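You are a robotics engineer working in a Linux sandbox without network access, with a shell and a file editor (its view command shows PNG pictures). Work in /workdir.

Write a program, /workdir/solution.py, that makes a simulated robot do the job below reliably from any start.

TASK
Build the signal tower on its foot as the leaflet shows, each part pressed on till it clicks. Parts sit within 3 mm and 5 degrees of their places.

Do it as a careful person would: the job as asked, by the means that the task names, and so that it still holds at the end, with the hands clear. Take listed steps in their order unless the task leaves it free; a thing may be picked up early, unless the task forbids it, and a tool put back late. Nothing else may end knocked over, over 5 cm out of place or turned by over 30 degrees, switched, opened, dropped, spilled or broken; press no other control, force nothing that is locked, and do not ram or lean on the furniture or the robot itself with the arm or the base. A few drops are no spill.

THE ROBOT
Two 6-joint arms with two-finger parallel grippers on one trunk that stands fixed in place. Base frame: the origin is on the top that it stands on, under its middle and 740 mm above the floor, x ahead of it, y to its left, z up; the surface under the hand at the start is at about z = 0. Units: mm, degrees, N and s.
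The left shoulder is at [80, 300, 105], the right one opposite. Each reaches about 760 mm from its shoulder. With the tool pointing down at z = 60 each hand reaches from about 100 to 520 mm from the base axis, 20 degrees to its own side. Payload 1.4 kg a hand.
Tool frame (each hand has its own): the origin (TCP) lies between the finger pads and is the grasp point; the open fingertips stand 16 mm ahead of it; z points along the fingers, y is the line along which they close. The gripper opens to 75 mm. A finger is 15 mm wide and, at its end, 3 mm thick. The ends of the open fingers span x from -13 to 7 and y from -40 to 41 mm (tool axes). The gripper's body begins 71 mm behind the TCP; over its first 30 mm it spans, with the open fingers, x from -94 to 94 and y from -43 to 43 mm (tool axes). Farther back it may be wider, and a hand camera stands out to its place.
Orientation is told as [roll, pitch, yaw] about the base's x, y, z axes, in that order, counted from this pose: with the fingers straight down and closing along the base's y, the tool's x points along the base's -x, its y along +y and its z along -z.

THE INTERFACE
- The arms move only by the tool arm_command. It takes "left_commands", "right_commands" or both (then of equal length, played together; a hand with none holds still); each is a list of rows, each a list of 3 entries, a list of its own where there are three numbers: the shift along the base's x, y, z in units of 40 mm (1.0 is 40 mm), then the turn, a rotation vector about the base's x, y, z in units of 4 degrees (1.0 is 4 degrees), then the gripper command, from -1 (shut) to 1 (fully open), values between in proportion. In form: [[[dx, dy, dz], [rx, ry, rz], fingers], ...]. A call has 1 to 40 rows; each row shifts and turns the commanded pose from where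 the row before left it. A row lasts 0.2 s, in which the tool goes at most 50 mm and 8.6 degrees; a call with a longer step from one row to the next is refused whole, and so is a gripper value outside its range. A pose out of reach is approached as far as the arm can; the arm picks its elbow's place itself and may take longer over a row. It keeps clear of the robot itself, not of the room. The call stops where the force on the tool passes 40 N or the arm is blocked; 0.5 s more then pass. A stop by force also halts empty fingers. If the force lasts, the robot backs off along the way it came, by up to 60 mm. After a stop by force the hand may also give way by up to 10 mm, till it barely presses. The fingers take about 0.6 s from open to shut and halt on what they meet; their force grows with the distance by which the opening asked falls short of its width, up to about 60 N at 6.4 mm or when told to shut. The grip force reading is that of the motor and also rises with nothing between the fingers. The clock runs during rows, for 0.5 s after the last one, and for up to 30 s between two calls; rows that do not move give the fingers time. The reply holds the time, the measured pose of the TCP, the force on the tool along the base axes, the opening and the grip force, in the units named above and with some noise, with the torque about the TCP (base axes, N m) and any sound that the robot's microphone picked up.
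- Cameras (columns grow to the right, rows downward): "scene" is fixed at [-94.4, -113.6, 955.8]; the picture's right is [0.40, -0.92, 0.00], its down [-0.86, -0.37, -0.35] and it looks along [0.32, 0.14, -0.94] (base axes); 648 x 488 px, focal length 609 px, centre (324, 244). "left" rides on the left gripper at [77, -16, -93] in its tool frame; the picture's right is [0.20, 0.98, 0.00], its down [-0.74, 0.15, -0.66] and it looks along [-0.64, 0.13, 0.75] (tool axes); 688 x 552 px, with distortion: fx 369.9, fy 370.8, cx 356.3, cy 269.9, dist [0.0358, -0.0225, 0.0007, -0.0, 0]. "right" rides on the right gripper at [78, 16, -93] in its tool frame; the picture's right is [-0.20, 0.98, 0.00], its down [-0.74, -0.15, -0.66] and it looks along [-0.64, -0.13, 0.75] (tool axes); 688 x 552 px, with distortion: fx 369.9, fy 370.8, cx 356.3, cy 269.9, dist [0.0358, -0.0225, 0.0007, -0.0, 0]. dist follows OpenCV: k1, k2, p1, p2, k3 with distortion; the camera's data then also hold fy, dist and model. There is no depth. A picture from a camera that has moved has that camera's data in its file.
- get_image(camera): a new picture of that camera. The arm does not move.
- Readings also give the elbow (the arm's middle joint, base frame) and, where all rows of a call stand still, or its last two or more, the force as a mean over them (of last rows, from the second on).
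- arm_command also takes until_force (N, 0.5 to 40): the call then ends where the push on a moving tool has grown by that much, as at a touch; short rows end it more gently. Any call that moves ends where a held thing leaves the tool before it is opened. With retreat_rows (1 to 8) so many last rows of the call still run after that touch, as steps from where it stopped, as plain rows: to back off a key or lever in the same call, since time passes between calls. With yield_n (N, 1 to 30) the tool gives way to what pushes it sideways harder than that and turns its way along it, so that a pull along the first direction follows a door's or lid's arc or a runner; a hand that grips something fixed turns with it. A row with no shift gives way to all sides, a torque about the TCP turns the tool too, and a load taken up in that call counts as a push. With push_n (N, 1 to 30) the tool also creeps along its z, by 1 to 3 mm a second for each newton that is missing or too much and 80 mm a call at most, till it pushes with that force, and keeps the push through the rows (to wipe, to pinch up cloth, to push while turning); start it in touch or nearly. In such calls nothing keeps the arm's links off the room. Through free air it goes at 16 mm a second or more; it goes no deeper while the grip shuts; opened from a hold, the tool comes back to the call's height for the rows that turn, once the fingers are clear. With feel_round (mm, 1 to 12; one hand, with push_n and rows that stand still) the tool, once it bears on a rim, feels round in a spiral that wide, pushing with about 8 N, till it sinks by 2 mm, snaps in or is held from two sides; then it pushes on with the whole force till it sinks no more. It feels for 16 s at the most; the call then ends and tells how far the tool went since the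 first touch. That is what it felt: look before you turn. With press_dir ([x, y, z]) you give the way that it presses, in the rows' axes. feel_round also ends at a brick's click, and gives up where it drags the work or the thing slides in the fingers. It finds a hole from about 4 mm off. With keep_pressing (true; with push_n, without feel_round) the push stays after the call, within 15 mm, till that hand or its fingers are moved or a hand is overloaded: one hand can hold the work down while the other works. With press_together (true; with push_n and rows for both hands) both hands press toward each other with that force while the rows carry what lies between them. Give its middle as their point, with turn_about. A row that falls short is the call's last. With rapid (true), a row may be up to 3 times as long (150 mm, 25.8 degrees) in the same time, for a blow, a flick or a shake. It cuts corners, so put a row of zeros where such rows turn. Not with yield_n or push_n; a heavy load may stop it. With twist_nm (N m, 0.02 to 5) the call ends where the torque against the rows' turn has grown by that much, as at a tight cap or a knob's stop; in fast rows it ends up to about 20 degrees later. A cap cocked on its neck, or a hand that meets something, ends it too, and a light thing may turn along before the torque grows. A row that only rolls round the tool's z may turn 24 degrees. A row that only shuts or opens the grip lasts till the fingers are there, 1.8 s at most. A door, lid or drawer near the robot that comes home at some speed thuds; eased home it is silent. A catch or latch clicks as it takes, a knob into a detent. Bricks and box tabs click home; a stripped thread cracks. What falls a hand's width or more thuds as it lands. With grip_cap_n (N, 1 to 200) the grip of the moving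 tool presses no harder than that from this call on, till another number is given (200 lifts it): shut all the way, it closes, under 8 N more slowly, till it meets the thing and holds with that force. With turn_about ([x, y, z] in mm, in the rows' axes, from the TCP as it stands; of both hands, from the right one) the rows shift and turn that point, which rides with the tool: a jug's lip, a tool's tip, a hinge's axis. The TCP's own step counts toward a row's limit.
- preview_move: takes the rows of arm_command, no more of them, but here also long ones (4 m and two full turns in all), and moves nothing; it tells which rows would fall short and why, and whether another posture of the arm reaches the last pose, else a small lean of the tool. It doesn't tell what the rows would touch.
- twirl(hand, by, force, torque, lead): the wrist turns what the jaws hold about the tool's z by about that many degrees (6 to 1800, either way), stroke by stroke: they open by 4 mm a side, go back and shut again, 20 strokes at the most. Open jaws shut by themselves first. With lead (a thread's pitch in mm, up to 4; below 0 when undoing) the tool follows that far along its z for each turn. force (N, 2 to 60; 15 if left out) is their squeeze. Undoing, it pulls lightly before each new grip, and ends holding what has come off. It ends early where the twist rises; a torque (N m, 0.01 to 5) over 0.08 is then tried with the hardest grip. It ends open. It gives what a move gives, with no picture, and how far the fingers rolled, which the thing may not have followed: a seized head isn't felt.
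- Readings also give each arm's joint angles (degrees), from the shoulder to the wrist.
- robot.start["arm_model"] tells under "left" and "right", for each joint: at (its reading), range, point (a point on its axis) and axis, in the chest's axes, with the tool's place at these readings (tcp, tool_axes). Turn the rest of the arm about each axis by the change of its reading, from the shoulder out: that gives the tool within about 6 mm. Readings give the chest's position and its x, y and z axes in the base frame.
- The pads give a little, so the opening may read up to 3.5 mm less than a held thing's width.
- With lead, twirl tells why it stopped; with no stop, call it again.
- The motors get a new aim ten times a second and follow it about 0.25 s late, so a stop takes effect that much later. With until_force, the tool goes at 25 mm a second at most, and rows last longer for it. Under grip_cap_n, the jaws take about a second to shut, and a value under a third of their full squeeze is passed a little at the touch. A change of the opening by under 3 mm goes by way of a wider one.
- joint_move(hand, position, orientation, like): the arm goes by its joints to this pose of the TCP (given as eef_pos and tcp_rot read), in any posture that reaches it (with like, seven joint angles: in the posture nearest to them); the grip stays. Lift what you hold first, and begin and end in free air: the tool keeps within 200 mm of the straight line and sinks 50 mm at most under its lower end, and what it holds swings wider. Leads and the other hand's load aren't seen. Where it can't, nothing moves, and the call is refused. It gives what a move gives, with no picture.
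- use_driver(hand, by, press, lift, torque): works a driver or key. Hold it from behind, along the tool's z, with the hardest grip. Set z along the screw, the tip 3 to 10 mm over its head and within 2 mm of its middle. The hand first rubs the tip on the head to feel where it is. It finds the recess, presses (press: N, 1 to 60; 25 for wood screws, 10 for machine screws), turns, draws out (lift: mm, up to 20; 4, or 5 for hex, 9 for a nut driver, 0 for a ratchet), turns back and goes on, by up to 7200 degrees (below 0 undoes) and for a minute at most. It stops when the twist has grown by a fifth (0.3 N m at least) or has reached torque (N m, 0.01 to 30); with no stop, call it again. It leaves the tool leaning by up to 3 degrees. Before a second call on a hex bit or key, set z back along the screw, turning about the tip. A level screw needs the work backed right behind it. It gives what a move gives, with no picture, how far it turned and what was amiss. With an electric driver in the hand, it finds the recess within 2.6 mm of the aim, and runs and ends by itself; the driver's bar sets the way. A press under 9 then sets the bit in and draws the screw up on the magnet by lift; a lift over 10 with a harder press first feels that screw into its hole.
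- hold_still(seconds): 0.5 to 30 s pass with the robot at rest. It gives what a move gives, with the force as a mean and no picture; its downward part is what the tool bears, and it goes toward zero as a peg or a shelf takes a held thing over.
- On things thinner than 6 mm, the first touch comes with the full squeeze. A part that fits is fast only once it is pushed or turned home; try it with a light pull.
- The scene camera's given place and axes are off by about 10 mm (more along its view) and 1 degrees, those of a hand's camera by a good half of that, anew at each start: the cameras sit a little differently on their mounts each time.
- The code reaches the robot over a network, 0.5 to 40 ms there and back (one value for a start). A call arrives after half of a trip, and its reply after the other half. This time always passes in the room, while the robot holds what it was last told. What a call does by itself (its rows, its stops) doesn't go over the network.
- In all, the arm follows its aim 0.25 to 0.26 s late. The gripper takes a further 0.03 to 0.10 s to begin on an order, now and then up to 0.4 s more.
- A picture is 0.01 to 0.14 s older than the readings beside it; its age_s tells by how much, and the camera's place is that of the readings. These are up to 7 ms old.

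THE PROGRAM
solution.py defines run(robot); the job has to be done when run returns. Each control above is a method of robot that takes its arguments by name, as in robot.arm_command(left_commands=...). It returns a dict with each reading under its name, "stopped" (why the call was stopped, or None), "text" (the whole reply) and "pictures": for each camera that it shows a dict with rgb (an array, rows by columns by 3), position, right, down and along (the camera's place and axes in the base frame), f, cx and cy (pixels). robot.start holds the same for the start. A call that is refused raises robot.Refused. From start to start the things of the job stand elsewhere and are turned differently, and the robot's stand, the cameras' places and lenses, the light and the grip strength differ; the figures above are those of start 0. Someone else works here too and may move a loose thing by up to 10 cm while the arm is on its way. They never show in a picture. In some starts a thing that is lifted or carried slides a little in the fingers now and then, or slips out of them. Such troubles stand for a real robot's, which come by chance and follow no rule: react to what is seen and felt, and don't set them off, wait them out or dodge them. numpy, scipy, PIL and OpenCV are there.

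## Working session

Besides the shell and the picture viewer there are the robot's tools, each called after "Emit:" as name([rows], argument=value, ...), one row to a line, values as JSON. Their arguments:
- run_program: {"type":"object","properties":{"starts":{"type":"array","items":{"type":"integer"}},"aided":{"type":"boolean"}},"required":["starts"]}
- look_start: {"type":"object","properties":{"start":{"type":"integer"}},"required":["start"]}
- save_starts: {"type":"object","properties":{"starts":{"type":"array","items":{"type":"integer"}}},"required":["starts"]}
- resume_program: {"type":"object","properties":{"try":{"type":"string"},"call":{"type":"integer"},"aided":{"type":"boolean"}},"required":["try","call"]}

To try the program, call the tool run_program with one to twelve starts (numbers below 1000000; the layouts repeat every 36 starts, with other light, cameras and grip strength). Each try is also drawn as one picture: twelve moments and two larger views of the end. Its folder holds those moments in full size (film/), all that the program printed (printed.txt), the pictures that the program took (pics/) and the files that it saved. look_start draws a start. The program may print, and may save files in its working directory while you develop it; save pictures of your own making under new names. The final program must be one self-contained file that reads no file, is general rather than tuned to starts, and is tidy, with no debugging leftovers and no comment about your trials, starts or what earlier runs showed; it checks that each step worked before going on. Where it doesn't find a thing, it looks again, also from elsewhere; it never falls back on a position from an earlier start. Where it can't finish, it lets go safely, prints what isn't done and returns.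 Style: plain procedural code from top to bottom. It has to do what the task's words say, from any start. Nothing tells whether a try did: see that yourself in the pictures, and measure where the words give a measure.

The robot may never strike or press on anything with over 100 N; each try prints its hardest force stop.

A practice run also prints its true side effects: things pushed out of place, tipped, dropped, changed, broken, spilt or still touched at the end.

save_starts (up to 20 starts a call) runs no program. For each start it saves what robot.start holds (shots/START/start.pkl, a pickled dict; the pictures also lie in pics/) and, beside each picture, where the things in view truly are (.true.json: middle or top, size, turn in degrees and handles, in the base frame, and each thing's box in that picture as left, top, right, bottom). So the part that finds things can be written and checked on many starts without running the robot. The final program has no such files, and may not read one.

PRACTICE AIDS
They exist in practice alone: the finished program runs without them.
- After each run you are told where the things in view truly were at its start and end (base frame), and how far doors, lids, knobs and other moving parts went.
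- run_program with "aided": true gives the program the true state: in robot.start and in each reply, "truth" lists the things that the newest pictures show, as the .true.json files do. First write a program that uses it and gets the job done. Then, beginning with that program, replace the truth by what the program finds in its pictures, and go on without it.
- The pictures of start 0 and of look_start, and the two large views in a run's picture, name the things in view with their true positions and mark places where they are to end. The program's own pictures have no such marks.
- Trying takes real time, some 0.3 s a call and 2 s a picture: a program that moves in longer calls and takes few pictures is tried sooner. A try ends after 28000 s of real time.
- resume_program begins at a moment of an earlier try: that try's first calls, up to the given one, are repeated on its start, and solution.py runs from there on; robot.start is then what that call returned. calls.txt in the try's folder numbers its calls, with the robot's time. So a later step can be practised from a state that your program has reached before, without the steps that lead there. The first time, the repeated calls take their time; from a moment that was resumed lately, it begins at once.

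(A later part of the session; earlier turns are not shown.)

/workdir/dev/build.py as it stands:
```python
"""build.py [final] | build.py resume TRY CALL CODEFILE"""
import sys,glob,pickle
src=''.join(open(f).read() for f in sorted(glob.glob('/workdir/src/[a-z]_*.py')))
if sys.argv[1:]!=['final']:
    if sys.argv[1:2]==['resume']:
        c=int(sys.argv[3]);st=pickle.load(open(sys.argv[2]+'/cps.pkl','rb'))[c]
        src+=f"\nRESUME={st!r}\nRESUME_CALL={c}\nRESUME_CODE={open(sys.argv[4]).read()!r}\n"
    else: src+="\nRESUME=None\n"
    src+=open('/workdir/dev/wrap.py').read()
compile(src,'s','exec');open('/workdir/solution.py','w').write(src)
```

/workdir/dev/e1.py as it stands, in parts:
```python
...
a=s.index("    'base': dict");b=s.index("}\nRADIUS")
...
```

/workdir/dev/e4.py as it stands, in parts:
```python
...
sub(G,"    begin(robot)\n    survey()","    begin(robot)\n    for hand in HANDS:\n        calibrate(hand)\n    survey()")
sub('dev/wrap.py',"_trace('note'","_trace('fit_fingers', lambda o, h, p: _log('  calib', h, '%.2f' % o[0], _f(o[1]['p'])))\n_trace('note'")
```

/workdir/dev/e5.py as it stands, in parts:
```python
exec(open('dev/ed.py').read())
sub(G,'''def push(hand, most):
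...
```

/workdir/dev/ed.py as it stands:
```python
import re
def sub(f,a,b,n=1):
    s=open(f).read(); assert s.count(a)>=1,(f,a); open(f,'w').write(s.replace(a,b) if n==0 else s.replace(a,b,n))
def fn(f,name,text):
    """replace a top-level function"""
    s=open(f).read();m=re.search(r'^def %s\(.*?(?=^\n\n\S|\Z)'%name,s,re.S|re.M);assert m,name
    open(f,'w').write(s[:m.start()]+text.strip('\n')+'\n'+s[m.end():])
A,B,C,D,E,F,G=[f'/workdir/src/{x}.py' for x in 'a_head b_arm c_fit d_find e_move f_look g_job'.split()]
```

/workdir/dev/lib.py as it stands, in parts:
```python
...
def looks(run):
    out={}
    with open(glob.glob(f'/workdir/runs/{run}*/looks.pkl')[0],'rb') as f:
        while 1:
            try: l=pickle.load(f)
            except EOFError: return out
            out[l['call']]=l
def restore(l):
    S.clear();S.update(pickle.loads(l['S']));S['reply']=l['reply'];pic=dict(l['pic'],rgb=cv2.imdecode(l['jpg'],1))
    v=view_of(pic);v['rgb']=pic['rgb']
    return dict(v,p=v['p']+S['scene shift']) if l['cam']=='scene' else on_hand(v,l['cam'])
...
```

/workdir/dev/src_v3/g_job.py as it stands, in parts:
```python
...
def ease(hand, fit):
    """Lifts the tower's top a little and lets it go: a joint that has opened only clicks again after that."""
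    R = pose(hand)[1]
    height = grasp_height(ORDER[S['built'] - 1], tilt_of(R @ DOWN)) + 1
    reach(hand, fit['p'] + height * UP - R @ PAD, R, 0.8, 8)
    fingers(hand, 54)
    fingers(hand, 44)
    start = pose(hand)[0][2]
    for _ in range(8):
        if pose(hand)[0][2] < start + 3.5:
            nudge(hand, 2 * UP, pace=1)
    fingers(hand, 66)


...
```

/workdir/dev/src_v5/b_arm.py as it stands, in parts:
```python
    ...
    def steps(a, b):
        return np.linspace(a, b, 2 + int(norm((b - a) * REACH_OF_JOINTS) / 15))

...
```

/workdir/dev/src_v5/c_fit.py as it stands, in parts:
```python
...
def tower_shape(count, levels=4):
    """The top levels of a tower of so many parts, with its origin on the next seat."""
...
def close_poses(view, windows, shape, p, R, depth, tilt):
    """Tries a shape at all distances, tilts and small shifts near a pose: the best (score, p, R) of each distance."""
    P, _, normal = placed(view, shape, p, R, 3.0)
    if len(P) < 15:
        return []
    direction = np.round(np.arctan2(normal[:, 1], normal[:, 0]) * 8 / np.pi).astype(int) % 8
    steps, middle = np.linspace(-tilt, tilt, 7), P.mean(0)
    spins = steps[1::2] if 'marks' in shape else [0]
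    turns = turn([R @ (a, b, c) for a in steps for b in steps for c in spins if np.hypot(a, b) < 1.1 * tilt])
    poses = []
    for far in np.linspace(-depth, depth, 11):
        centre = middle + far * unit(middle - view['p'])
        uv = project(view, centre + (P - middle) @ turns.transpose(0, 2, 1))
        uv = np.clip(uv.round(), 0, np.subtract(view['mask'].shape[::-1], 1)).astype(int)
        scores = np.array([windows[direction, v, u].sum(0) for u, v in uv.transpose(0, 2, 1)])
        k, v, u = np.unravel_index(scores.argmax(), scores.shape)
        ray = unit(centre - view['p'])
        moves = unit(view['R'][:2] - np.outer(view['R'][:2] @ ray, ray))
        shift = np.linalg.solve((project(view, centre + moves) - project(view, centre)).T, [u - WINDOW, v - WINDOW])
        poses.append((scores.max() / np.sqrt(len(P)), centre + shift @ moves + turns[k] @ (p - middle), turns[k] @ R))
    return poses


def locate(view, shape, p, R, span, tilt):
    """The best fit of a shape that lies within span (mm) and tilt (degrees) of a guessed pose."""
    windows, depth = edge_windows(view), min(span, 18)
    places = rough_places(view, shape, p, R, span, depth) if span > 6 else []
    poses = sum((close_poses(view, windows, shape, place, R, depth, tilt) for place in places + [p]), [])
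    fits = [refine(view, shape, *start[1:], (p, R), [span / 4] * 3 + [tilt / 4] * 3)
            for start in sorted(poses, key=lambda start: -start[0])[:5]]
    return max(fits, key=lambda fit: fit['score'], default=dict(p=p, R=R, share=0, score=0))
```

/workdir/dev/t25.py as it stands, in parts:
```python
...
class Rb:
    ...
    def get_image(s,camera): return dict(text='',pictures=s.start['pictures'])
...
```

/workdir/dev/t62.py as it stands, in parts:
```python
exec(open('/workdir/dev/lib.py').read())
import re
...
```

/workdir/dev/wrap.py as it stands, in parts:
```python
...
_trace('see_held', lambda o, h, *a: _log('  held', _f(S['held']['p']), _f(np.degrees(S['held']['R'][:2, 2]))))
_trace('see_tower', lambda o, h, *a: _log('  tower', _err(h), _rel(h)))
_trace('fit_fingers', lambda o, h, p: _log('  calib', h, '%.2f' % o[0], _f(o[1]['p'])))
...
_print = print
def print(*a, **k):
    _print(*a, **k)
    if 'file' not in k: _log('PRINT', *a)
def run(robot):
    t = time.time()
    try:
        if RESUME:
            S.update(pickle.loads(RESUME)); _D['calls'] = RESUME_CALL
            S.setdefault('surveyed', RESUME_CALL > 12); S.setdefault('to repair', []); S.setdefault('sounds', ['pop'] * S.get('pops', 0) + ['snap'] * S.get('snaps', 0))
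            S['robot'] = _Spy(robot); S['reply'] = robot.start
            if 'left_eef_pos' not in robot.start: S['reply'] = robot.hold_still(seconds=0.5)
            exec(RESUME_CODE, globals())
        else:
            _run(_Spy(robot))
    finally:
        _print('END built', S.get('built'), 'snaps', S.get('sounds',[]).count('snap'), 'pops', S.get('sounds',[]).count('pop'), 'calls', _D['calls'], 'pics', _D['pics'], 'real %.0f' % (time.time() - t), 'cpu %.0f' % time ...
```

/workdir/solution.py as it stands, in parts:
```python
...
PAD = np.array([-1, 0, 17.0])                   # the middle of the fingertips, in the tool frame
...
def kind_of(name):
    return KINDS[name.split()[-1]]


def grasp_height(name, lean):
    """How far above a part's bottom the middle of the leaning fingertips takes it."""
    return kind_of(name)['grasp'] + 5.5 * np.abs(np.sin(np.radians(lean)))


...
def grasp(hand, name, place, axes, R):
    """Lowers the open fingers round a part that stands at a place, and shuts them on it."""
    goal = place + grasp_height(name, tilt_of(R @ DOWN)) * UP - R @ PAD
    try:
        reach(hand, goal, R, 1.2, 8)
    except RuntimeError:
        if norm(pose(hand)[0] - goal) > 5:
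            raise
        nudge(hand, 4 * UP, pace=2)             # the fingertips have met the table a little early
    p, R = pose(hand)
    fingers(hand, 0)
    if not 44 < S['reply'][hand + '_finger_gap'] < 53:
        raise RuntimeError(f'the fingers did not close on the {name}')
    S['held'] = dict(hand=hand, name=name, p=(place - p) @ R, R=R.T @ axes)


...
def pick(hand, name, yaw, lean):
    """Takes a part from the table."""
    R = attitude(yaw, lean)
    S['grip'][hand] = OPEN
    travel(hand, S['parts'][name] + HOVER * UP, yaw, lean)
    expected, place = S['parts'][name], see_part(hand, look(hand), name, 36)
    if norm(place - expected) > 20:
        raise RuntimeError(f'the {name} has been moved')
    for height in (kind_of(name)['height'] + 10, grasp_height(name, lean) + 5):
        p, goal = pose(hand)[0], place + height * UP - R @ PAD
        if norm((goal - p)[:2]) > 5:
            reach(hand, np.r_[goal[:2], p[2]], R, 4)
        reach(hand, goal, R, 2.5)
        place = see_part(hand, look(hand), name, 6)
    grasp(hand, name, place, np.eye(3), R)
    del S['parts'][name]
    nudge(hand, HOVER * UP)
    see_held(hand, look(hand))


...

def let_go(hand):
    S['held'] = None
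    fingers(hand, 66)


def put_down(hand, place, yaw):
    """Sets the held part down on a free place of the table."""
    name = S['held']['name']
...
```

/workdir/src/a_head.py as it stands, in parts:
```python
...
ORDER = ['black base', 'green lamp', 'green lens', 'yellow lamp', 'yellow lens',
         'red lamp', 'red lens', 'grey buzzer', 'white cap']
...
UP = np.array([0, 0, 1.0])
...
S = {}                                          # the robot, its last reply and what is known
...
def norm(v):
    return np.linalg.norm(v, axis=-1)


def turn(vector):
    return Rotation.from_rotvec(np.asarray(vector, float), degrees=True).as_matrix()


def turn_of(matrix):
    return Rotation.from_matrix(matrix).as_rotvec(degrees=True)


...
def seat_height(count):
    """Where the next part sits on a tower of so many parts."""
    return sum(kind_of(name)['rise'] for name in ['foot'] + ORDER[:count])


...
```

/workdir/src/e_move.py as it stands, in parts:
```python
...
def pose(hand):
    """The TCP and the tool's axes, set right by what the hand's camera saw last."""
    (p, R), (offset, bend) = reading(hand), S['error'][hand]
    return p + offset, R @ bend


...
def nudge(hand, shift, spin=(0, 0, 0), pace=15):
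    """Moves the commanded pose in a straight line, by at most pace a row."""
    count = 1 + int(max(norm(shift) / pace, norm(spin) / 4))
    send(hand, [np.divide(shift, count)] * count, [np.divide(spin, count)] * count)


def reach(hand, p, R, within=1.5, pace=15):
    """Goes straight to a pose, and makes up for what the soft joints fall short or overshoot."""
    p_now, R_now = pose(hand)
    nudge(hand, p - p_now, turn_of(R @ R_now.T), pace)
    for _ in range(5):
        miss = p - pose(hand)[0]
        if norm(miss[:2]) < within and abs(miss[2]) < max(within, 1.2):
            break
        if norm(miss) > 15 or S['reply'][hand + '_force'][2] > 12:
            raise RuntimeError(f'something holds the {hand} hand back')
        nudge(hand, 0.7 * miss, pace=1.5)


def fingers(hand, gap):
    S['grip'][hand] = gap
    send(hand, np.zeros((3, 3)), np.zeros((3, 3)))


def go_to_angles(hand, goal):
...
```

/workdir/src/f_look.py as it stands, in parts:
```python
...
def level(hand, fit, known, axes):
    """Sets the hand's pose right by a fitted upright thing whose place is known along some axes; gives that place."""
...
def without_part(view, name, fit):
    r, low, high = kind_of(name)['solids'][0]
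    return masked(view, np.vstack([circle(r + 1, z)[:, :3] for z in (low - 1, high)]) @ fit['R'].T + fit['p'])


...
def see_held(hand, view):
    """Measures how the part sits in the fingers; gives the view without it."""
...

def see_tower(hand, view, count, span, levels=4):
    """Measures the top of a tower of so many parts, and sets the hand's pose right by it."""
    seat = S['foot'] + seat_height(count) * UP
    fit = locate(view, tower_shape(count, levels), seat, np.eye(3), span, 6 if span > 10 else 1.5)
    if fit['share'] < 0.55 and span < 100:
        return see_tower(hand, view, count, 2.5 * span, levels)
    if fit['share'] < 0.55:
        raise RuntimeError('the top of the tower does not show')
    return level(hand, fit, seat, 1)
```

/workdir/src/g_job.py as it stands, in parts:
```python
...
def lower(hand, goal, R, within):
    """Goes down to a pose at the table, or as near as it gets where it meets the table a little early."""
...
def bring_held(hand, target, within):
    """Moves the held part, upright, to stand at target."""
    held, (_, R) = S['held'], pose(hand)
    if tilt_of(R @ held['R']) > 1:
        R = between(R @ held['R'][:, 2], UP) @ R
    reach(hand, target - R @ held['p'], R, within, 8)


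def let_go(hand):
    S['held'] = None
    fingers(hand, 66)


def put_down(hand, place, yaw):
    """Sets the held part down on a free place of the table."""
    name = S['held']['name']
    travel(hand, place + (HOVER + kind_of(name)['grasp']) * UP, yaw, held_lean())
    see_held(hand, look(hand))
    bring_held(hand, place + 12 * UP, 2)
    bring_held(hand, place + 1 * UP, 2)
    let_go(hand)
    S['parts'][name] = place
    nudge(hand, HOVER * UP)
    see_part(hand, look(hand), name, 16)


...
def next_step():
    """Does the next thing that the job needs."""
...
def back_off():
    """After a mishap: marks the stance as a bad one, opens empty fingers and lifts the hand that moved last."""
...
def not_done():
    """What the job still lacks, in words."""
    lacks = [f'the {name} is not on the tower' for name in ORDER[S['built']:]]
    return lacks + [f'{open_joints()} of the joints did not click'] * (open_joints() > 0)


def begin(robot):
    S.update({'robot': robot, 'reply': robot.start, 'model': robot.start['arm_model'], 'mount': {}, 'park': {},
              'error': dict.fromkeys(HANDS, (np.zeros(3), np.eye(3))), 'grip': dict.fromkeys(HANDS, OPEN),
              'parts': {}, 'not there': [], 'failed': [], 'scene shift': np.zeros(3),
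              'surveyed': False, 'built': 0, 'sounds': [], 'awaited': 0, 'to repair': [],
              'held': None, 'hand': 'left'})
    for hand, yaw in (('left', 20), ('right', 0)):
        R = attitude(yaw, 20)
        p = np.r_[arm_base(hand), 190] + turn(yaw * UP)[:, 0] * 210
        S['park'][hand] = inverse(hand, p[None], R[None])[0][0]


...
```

```bash
cd /workdir; python3 - <<'E'
exec(open('dev/ed.py').read())
sub(C,"spins = steps[1::2] if 'marks' in shape else [0]","spins = max(tilt, 2) * np.array([-0.67, 0, 0.67]) if 'marks' in shape else [0]")
sub(C,"[span / 4] * 3 + [tilt / 4] * 3)","[span / 4] * 3 + [tilt / 4] * 2 + [2])")
fn(F,'see_tower','''
def see_tower(hand, view, count, span, levels=4):
    """Measures the top of a tower of so many parts, and sets the hand's pose right by it."""
    seat, shape = S['foot'] + seat_height(count) * UP, tower_shape(count, levels)
    fit = locate(view, shape, seat, turn(S['foot yaw'] * UP), span, 6 if span > 10 else 1.5)
    if fit['share'] < 0.55 and span < 25:
        return see_tower(hand, view, count, 2.5 * span, levels)
    if fit['share'] < 0.55:
        fit = max(fit, locate(view, shape, seat, np.eye(3), 120, 6), key=lambda fit: fit['score'])
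    if fit['share'] < (0.55 if count else 0.43):        # the bare foot is grey on grey
        raise RuntimeError('the top of the tower does not show')
    if 'marks' in shape:
        S['foot yaw'] = turn_of(fit['R'])[2]
    return level(hand, fit, seat, 1)
''')
sub(G,"'scene shift': np.zeros(3),","'scene shift': np.zeros(3), 'foot yaw': 0,")
sub('dev/wrap.py',"S.setdefault('to repair', []);","S.setdefault('to repair', []); S.setdefault('foot yaw', 0);")
sub('dev/lib.py',"S['reply']=l['reply'];pic=","S['reply']=l['reply'];S.setdefault('foot yaw',0);pic=")
fn(E,'reach','''
def reach(hand, p, R, within=1.5, pace=15):
    """Goes straight to a pose, and makes up for what the soft joints fall short or overshoot."""
    p_now, R_now = pose(hand)
    nudge(hand, p - p_now, turn_of(R @ R_now.T), pace)
    extra = np.zeros(3)
    for attempt in range(6):
        miss = p - pose(hand)[0]
        if norm(miss[:2]) < within and abs(miss[2]) < max(within, 1.2):
            return
        if norm(miss) > 15 or S['reply'][hand + '_force'][2] > 12:
            raise RuntimeError(f'something holds the {hand} hand back')
        if attempt < 5:
            nudge(hand, 0.7 * miss, pace=1.5)
            extra += 0.7 * miss
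    if norm(extra) > 3:
        nudge(hand, -0.7 * extra, pace=2)       # the hand does not follow, so it must not go on pushing
''')
sub(G,"""    bring_held(hand, place + 1 * UP, 2)
    let_go(hand)""","""    R = pose(hand)[1]
    lower(hand, place + UP - R @ S['held']['p'], R, 2)
    let_go(hand)""")
E
python3 - <<'E'
exec(open('/workdir/dev/lib.py').read())
for run,cs in (('042_start205',(60,62,64,71,78,85,92,104,130)),('042_start214',(54,56,58,64)),('042_start156',(28,30,61,65,69)),('042_start204',(9,28,35))):
  L=looks(run);y=0
  for c in cs:
    v=restore(L[c]);n=S['built'];h=L[c]['cam'];S['foot yaw']=y
    if S['held']: v=see_held(S['held']['hand'],v)
    elif n: n-=1;v=without_part(v,ORDER[n],dict(p=S['foot']+seat_height(n)*UP,R=np.eye(3)))
    out=[];_l=locate
    def locate(*a):
        f=_l(*a);out.append('%s %.2f %s %s'%(a[-2:],f['share'],(f['p']-a[2]).round(1),turn_of(f['R']).round(1)));return f
    see_tower(h,v,n,70 if '204' in run else 30 if c==cs[0] else 4);locate=_l;y=S['foot yaw']
    print(run,c,*out)
E
```

```text
042_start205 60 (30, 6) 0.69 [-1.1 -1.  -4.1] [-0.4 -0.1 -3.5]
042_start205 62 (4, 1.5) 0.77 [-0.4  1.1 -0.2] [ 0.1  0.1 -3.1]
042_start205 64 (4, 1.5) 0.66 [-0.2  0.1  0.1] [ 0.  -0.  -3.1]
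042_start205 71 (4, 1.5) 0.71 [0.6 0.  0.4] [ 0.  -0.  -2.4]
042_start205 78 (4, 1.5) 0.72 [0.5 0.1 0.3] [-0.1 -0.  -2.3]
042_start205 85 (4, 1.5) 0.71 [ 0.2  0.3 -0. ] [-0.   0.  -2.3]
042_start205 92 (4, 1.5) 0.72 [ 0.6 -0.4  0.1] [-0.1 -0.  -2.2]
042_start205 104 (4, 1.5) 0.68 [-2.3 -0.8 -1.7] [-0. -0. -2.]
042_start205 130 (4, 1.5) 0.82 [-0.2  1.2 -0.2] [ 0.1  0.2 -2.9]
042_start214 54 (30, 6) 0.85 [ 0.7 -0.1 -3.5] [ 0.4  1.  -2.2]
042_start214 56 (4, 1.5) 0.91 [ 0.2 -0.  -0.1] [-0.   0.  -2.2]
042_start214 58 (4, 1.5) 0.89 [-0.2  0.1  0. ] [-0.1 -0.  -2.1]
042_start214 64 (4, 1.5) 0.93 [-0.1 -0.  -0.3] [-0.  -0.  -2.2]
042_start156 28 (30, 6) 0.68 [-0.5 -1.4 -4.3] [0.7 1.5 2.2]
042_start156 30 (4, 1.5) 0.68 [ 0.5  0.  -0.6] [-0.1  0.2  2.3]
042_start156 61 (4, 1.5) 0.91 [0.4 0.5 0.4] [ 0.1 -0.   2.2]
042_start156 65 (4, 1.5) 0.83 [ 0.6 -0.6 -0. ] [-0.1 -0.1  2.2]
042_start156 69 (4, 1.5) 0.88 [ 0.3 -0.6  0.1] [-0.1 -0.   2.1]
042_start204 9 (70, 6) 0.47 [  3.5   3.4 -12. ] [0.3 3.5 0.1] (120, 6) 0.46 [  3.4   3.4 -11.8] [0.2 3.2 0.1]
042_start204 28 (70, 6) 0.52 [ 1.3  5.4 -5.8] [1.1 2.3 1.5] (120, 6) 0.54 [ 1.4  5.3 -6. ] [1.  2.3 1.5]
042_start204 35 (70, 6) 0.56 [ 3.   6.8 -7.8] [0.1 1.1 1.2]
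```

```bash
cd /workdir; cat dev/r22.py; cat > dev/r23.py <<'E'
def steps(n):
    for _ in range(n):
        if not not_done(): break
        try: next_step()
        except RuntimeError as t: print(t); back_off()
steps(4)
E
python3 dev/build.py resume runs/042_start215 243 dev/r23.py
```

```text
def T(tag):
    t=S['robot'].r.get_image(camera=S['hand'])
    _print(tag,[(x['name'][:9],x['centre'][2],x['foot_top_z'][0]) for x in t['truth'] if 'tilt' in x and norm(np.array(x['centre'][:2])-S['foot'][:2])<45][-4:], 'snaps',S['snaps'],'pops',S['pops'])
    return t
_print([x for x in T('start')['truth'] if 'top' in x['name']])
S['presses']=5
try: fasten('left')
except RuntimeError as e: _print(e)
T('lifted')
```

Emit:
resume_program(try="042_start215", call=243, aided=true)

```text
start 215: the program ran to its end; ended at 344 s after 48 calls; force stops 0; side effects: st buzzer is still touched; picture: runs/045_start215/film.png
truly, at the start (base frame, mm): black terminal base middle [274.0, -48.0, 15.0], turned 143.0 degrees; green lamp unit middle [108.0, -134.0, 19.0], turned 28.0 degrees; green lens middle [94.0, 54.0, 19.0], turned 104.0 degrees; yellow lamp unit middle [173.0, 326.0, 19.0], turned 70.0 degrees; yellow lens middle [185.0, 56.0, 19.0], turned -92.0 degrees; red lamp unit middle [308.0, 320.0, 19.0], turned 8.0 degrees; red lens middle [398.0, -127.0, 19.0], turned -48.0 degrees; grey buzzer middle [227.0, -204.0, 14.0], turned -159.0 degrees; white top cap middle [352.0, 217.0, 9.0], turned -111.0 degrees; orange finger pin middle [320.0, 505.0, 24.0], turned -90.0 degrees; leaflet middle [586.0, 90.0, 133.0], turned -90.0 degrees; brass air fitting middle [225.0, 562.0, 20.0], turned -90.0 degrees; brass air fitting middle [225.0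, 608.0, 20.0], turned -90.0 degrees
truly, at the end (base frame, mm): black terminal base middle [280.0, 70.0, 41.0], turned 154.0 degrees; green lamp unit middle [280.0, 70.0, 69.0], turned 82.0 degrees; green lens middle [280.0, 70.0, 82.0], turned 95.0 degrees; yellow lamp unit middle [280.0, 70.0, 115.0], turned -167.0 degrees; yellow lens middle [280.0, 70.0, 126.0], turned -118.0 degrees; red lamp unit middle [280.0, 70.0, 159.0], turned -40.0 degrees; red lens middle [280.0, 70.0, 171.0], turned -13.0 degrees; grey buzzer middle [228.0, -203.0, 81.0], turned -159.0 degrees; white top cap middle [352.0, 217.0, 9.0], turned -111.0 degrees; orange finger pin middle [320.0, 505.0, 24.0], turned -90.0 degrees; orange finger pin middle [320.0, 545.0, 24.0], turned -90.0 degrees; brass air fitting middle [225.0, 562.0, 20.0], turned -90.0 degrees; brass air fitting middle [225.0, 608.0, 20.0], turned -90.0 degrees; orange finger pin middle [320.0, 625.0, 24.0], turned -90.0 degrees; leaflet middle [586.0, 90.0, 133.0], turned -90.0 degrees
[252] heard: pop, pop, pop
the red lens did not sit right
[274] heard: snap, snap
END built 7 snaps 8 pops 3 calls 291 pics 11 real 112 cpu 7
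```

```bash
cd /workdir; W=200 dev/lg 045_start215 243 278
```

```text
[243] STEP built 7 snaps 6 pops 0
[243] FASTEN left
[243] SEE_TOP left 33
[244]    mv l 5 [3.2,-2.5,33.5] > [281.3,67.5,215.7] [0.5,-31.0,-46.1] F [-1.6,2.6,-3.2] g 65.9
[245]    mv l 3 [0.0,0.0,0.0] > [281.2,67.5,216.2] [0.5,-30.9,-46.1] F [-1.6,2.0,-1.4] g 32.9
[246]    pic left ('red lamp ', [280.0, 70.0, 158.0], 139.0, 0) ('red lens', [288.0, 79.0, 171.0], 146.0, 15)
[246]   locate (12, 6.0) share 0.48 6.2 d [8.5,6.8,0.1] tilt [3.7,-0.5]
[246]   locate (16, 12) share 0.62 8.4 d [7.6,5.8,0.6] tilt [4.4,12.0]
[246]   locate (8, 1.5) share 0.94 8.3 d [0.7,1.4,0.5] tilt [0.1,-0.2]
[246]   tower err [-2.1,7.1,-2.1] bend [-0.3,-0.1,-0.4] 
[247]    mv l 3 [0.0,0.0,0.0] > [280.5,68.0,215.1] [0.5,-30.8,-46.2] F [1.5,-0.3,1.2] g 75.0
[248]    mv l 1 [5.6,12.2,0.0] > [287.5,80.7,214.5] [0.6,-30.7,-45.8] F [1.6,-2.3,1.6] g 75.0
[249]    mv l 1 [-1.0,-0.4,0.4] > [287.0,80.7,215.2] [0.7,-30.9,-45.9] F [1.1,-1.6,-0.3] g 75.0
[249] GRASP left red lens [290.8,80.5,150.9]
[250]    mv l 5 [-0.9,-0.5,-37.3] > [283.9,80.6,177.1] [0.2,-30.3,-45.9] F [0.9,-1.7,1.5] g 75.0
[251]    mv l 2 [1.5,-0.3,0.5] > [286.6,81.0,177.3] [0.2,-30.3,-45.8] F [-2.0,1.5,-2.1] g 75.0
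[252]    mv l 3 [0.0,0.0,0.0] > [288.5,75.3,181.7] [-0.4,-31.9,-46.0] F [-2.2,1.5,2.9] g 50.3 heard: pop, pop, pop
[252] PRINT [252] heard: pop, pop, pop
[253]    mv l 16 [0.0,0.0,46.0] > [285.8,79.3,225.3] [-0.1,-30.6,-46.2] F [-1.9,1.9,-1.5] g 50.3
[253] PRINT the red lens did not sit right
[253] BACK_OFF
[254]    mv l 6 [0.0,0.0,50.0] > [285.1,80.1,275.1] [0.0,-30.6,-46.3] F [-0.9,2.4,-3.1] g 50.3
[254] STEP built 6 snaps 6 pops 3
[254] MOUNT left -22.9
[254] TRAVEL left [283.1,74.0,212.0] -22.9 24.6
[254] PARK right
[255]    mv l 4 [-7.3,-10.1,-45.9] > [277.1,69.5,230.2] [-0.2,-24.4,-23.6] F [0.0,2.4,-1.6] g 50.3
[256]    pic left ('red lamp ', [280.0, 70.0, 159.0], 140.0, 0) ('red lens', [280.0, 68.0, 219.0], 195.0, 12)
[256]   locate (4, 2.0) share 0.37 4.9 d [-1.2,-1.8,-2.6] tilt [-0.0,-0.1]
[256]   locate (16, 12) share 0.81 10.8 d [-1.7,-0.7,-3.3] tilt [6.6,-8.9]
[256]   held [6.4,-2.3,28.4] [-32.1,6.3]
[256]   locate (30, 6) share 0.85 13.2 d [-0.3,1.2,-0.6] tilt [0.5,-0.3]
[256]   tower err [-2.4,6.4,-1.7] bend [-0.2,-0.7,-0.5] off [-3.6,-2.8,50.1] tilt [10.9,2.4]
[257]    mv l 3 [-1.8,1.6,-16.4] > [276.0,70.6,212.7] [7.8,-33.2,-27.4] F [1.1,-2.5,2.4] g 50.3
[258]    pic left ('red lamp ', [280.0, 70.0, 159.0], 140.0, 0) ('red lens', [281.0, 69.0, 202.0], 184.0, 1)
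[258]   locate (4, 2.0) share 0.86 12.0 d [-0.0,0.1,-0.0] tilt [0.1,-0.1]
[258]   held [6.4,-2.2,28.4] [-32.1,6.3]
[258]   locate (4, 1.5) share 0.89 12.4 d [-0.0,0.5,1.3] tilt [0.0,-0.2]
[258]   tower err [-2.4,6.1,-3.0] bend [-0.0,-0.8,-0.6] off [0.6,-0.7,32.5] tilt [0.1,0.0]
[259]    mv l 3 [-0.6,0.7,-19.5] > [276.9,72.0,193.0] [7.7,-33.3,-27.1] F [1.2,-0.9,2.1] g 50.3
[260]    pic left ('red lamp ', [280.0, 70.0, 159.0], 140.0, 0) ('red lens', [281.0, 70.0, 183.0], 164.0, 0)
[260]   locate (4, 2.0) share 0.84 11.5 d [-0.2,0.0,-0.0] tilt [0.1,-0.1]
[260]   held [6.6,-2.3,28.3] [-32.3,6.2]
[260]   locate (4, 1.5) share 0.84 10.4 d [0.7,0.8,0.0] tilt [-0.2,0.1]
[260]   tower err [-3.0,5.2,-2.9] bend [-0.1,-0.6,-0.5] off [0.7,-0.1,12.8] tilt [0.3,-0.1]
[261]    mv l 1 [-0.7,0.1,-5.3] > [275.7,72.5,187.0] [7.8,-33.2,-27.2] F [2.2,-2.3,1.6] g 50.3
[262]    mv l 1 [0.4,-0.3,0.5] > [275.3,72.2,187.0] [7.8,-33.2,-27.3] F [1.2,-1.5,1.8] g 50.3
[263]    mv l 1 [0.7,-0.1,0.5] > [275.6,72.6,187.2] [7.8,-33.2,-27.2] F [0.1,-1.6,1.9] g 50.1
[264]    mv l 1 [0.5,-0.3,0.3] > [276.7,73.1,187.2] [7.8,-33.2,-27.1] F [0.2,0.5,-1.1] g 50.1
[265]    mv l 1 [-0.3,-0.7,0.3] > [277.1,71.6,188.4] [7.6,-33.4,-27.0] F [0.6,-0.5,0.2] g 50.1
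[266]    mv l 1 [-0.6,0.4,-0.5] > [276.4,71.7,188.0] [7.7,-33.3,-27.2] F [0.8,-1.7,1.5] g 50.1
[267]    pic left ('red lamp ', [280.0, 70.0, 159.0], 140.0, 0) ('red lens', [281.0, 70.0, 178.0], 159.0, 0)
[267]   locate (4, 2.0) share 0.82 11.2 d [-0.1,0.0,-0.0] tilt [-0.1,-0.1]
[267]   held [6.7,-2.3,28.3] [-32.3,6.1]
[267]   locate (4, 1.5) share 0.85 9.2 d [-0.8,-0.7,-0.0] tilt [-0.0,-0.0]
[267]   tower err [-2.2,5.9,-2.9] bend [-0.1,-0.5,-0.5] off [0.8,0.2,7.8] tilt [0.3,-0.2]
[268]    mv l 3 [0.0,0.0,0.0] > [277.0,70.9,188.6] [7.8,-33.4,-27.3] F [-0.1,1.7,-0.8] g 66.1
[268] STEP built 7 snaps 6 pops 3
[268] FASTEN left
[268] SEE_TOP left 33
[269]    mv l 4 [1.1,-1.7,26.9] > [277.6,68.8,215.7] [7.9,-33.5,-27.5] F [-0.5,1.8,-0.9] g 66.1
[270]    mv l 3 [0.0,0.0,0.0] > [278.5,69.9,215.7] [7.9,-33.5,-27.2] F [0.1,-0.3,-0.1] g 33.0
[271]    pic left ('red lamp ', [280.0, 70.0, 159.0], 140.0, 0) ('red lens', [280.0, 70.0, 171.0], 153.0, 0)
[271]   locate (12, 6.0) share 0.88 13.3 d [1.0,0.8,-0.0] tilt [-0.2,-0.1]
[271]   locate (8, 1.5) share 0.89 6.4 d [0.5,0.9,-0.3] tilt [-0.0,-0.2]
[271]   tower err [-2.7,5.2,-2.6] bend [0.1,-0.6,-0.7] 
[271] PRESS left [283.5,73.9,188.3]
[272]    mv l 2 [2.6,-1.3,-4.2] > [279.8,69.0,212.3] [8.0,-33.4,-27.2] F [-0.3,0.0,1.3] g 33.0
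[273]    mv l 1 [0.9,-0.3,-0.5] > [280.5,68.5,211.6] [7.9,-33.4,-27.1] F [0.4,-1.4,2.0] g 33.0
[274]    mv l 2 [0.0,0.0,-3.6] > [283.5,66.6,208.5] [7.5,-34.1,-26.7] F [0.6,-2.8,2.9] g 33.0 heard: snap, snap
[274] PRINT [274] heard: snap, snap
[274] PUSH left 26 6
[275]    mv l 4 [0.0,0.0,6.0] > [282.6,67.7,214.1] [7.8,-33.8,-27.0] F [-0.7,1.4,-2.4] g 33.0
[276]    mv l 4 [0.0,0.0,12.0] > [281.8,68.6,226.2] [7.8,-33.7,-27.1] F [-0.4,1.9,-2.3] g 33.0
[276] STEP built 7 snaps 8 pops 3
[276] SEARCH ['grey buzzer']
[277]    pic scene
[277] PICK right grey buzzer 75.0 35
[277] TRAVEL right [230.3,-201.6,68.0] 75.0 35
[277] PARK left
[278]    mv l 12 [-24.5,303.2,-36.2] > [257.2,370.4,190.2] [0.3,-20.1,20.1] F [0.8,0.0,1.4] g 33.0
```

```bash
cd /workdir; cat > dev/r24.py <<'E'
def T(tag):
    t=S['robot'].r.get_image(camera='left')
    _print(tag,[(x['name'][:9],x['centre'],x['foot_top_z'],x['tilt']) for x in t['truth'] if 'tilt' in x and norm(np.array(x['centre'][:2])-S['foot'][:2])<45 and 'red' in x['name']])
S['grip']['left']=0
T('before')
for g in (46,53,66):
    fingers('left',g);T(str(g)+' '+str(S['reply']['left_finger_gap'])+' '+str(S['reply']['left_eef_pos']))
E
python3 dev/build.py resume runs/042_start215 243 dev/r24.py; grep -c "did not sit\|has not stayed" runs/0[34]*/log.txt | grep -v ":0"
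```

```text
runs/042_start215/log.txt:1
runs/045_start215/log.txt:1
```

Emit:
resume_program(try="042_start215", call=242, aided=true)

```text
start 215: the program ran to its end; ended at 294 s after 7 calls; force stops 0; side effects: none; picture: runs/046_start215/film.png
truly, at the start (base frame, mm): black terminal base middle [274.0, -48.0, 15.0], turned 143.0 degrees; green lamp unit middle [108.0, -134.0, 19.0], turned 28.0 degrees; green lens middle [94.0, 54.0, 19.0], turned 104.0 degrees; yellow lamp unit middle [173.0, 326.0, 19.0], turned 70.0 degrees; yellow lens middle [185.0, 56.0, 19.0], turned -92.0 degrees; red lamp unit middle [308.0, 320.0, 19.0], turned 8.0 degrees; red lens middle [398.0, -127.0, 19.0], turned -48.0 degrees; grey buzzer middle [227.0, -204.0, 14.0], turned -159.0 degrees; white top cap middle [352.0, 217.0, 9.0], turned -111.0 degrees; orange finger pin middle [320.0, 505.0, 24.0], turned -90.0 degrees; leaflet middle [586.0, 90.0, 133.0], turned -90.0 degrees; brass air fitting middle [225.0, 562.0, 20.0], turned -90.0 degrees; brass air fitting middle [225.0, 608.0, 20.0], turned -90.0 degrees
truly, at the end (base frame, mm): black terminal base middle [280.0, 70.0, 41.0], turned 153.0 degrees; green lamp unit middle [280.0, 70.0, 69.0], turned 80.0 degrees; green lens middle [280.0, 70.0, 81.0], turned 93.0 degrees; yellow lamp unit middle [280.0, 70.0, 113.0], turned -170.0 degrees; yellow lens middle [280.0, 70.0, 125.0], turned -120.0 degrees; red lamp unit middle [280.0, 70.0, 158.0], turned -42.0 degrees; red lens middle [280.0, 70.0, 170.0], turned -42.0 degrees; grey buzzer middle [227.0, -204.0, 14.0], turned -159.0 degrees; white top cap middle [352.0, 217.0, 9.0], turned -111.0 degrees; leaflet middle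 [586.0, 90.0, 133.0], turned -90.0 degrees
before [('red lamp ', [280.0, 70.0, 158.0], [139.0, 177.0], 0), ('red lens', [280.0, 70.0, 178.0], [159.0, 196.0], 0)]
46 49.1 [276.8, 72.3, 181.6] [('red lamp ', [280.0, 70.0, 158.0], [139.0, 177.0], 0), ('red lens', [279.0, 70.0, 176.0], [158.0, 195.0], 0)]
53 53.2 [276.8, 72.3, 181.6] [('red lamp ', [280.0, 70.0, 158.0], [139.0, 177.0], 0), ('red lens', [280.0, 70.0, 170.0], [152.0, 189.0], 0)]
66 66.2 [276.8, 72.3, 181.6] [('red lamp ', [280.0, 70.0, 158.0], [139.0, 177.0], 0), ('red lens', [280.0, 70.0, 170.0], [152.0, 189.0], 0)]
END built 7 snaps 6 pops 0 calls 246 pics 0 real 11 cpu 1
```

```bash
cd /workdir; python3 - <<'E'
exec(open('dev/ed.py').read())
fn(G,'let_go','''
def let_go(hand):
    """Opens the fingers by stages, so that the part slides down between them without a kick."""
    S['held'] = None
    for gap in (46, 53, 66):
        fingers(hand, gap)
''')
fn(G,'grasp','''
def grasp(hand, name, place, axes, R, height):
    """Lowers the open fingers round a part that stands at a place, and shuts them on it at a height above that."""
    lower(hand, place + height * axes[:, 2] - R @ PAD, R, 1.2)
    p, R = pose(hand)
    fingers(hand, 0)
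    if not 44 < S['reply'][hand + '_finger_gap'] < 53:
        raise RuntimeError(f'the fingers did not close on the {name}')
    S['held'] = dict(hand=hand, name=name, p=(place - p) @ R, R=R.T @ axes)
''')
sub(G,"    grasp(hand, name, place, np.eye(3), R)\n","    grasp(hand, name, place, np.eye(3), R, grasp_height(name, lean))\n")
sub(G,"""    p, R = pose(hand)
    reach(hand, np.r_[(place + 10 * axes[:, 2] - R @ PAD)[:2], p[2]], R)
    grasp(hand, name, place + 10 * (axes[:, 2] - UP), axes, R)
""","""    (p, R), height = pose(hand), 0.6 * kind_of(name)['rise']
    reach(hand, np.r_[(place + height * axes[:, 2] - R @ PAD)[:2], p[2]], R)
    grasp(hand, name, place, axes, R, height)
""")
E
python3 dev/build.py; python3 -m pyflakes solution.py 2>&1 | head
```

```text
python3.13: No module named pyflakes
```

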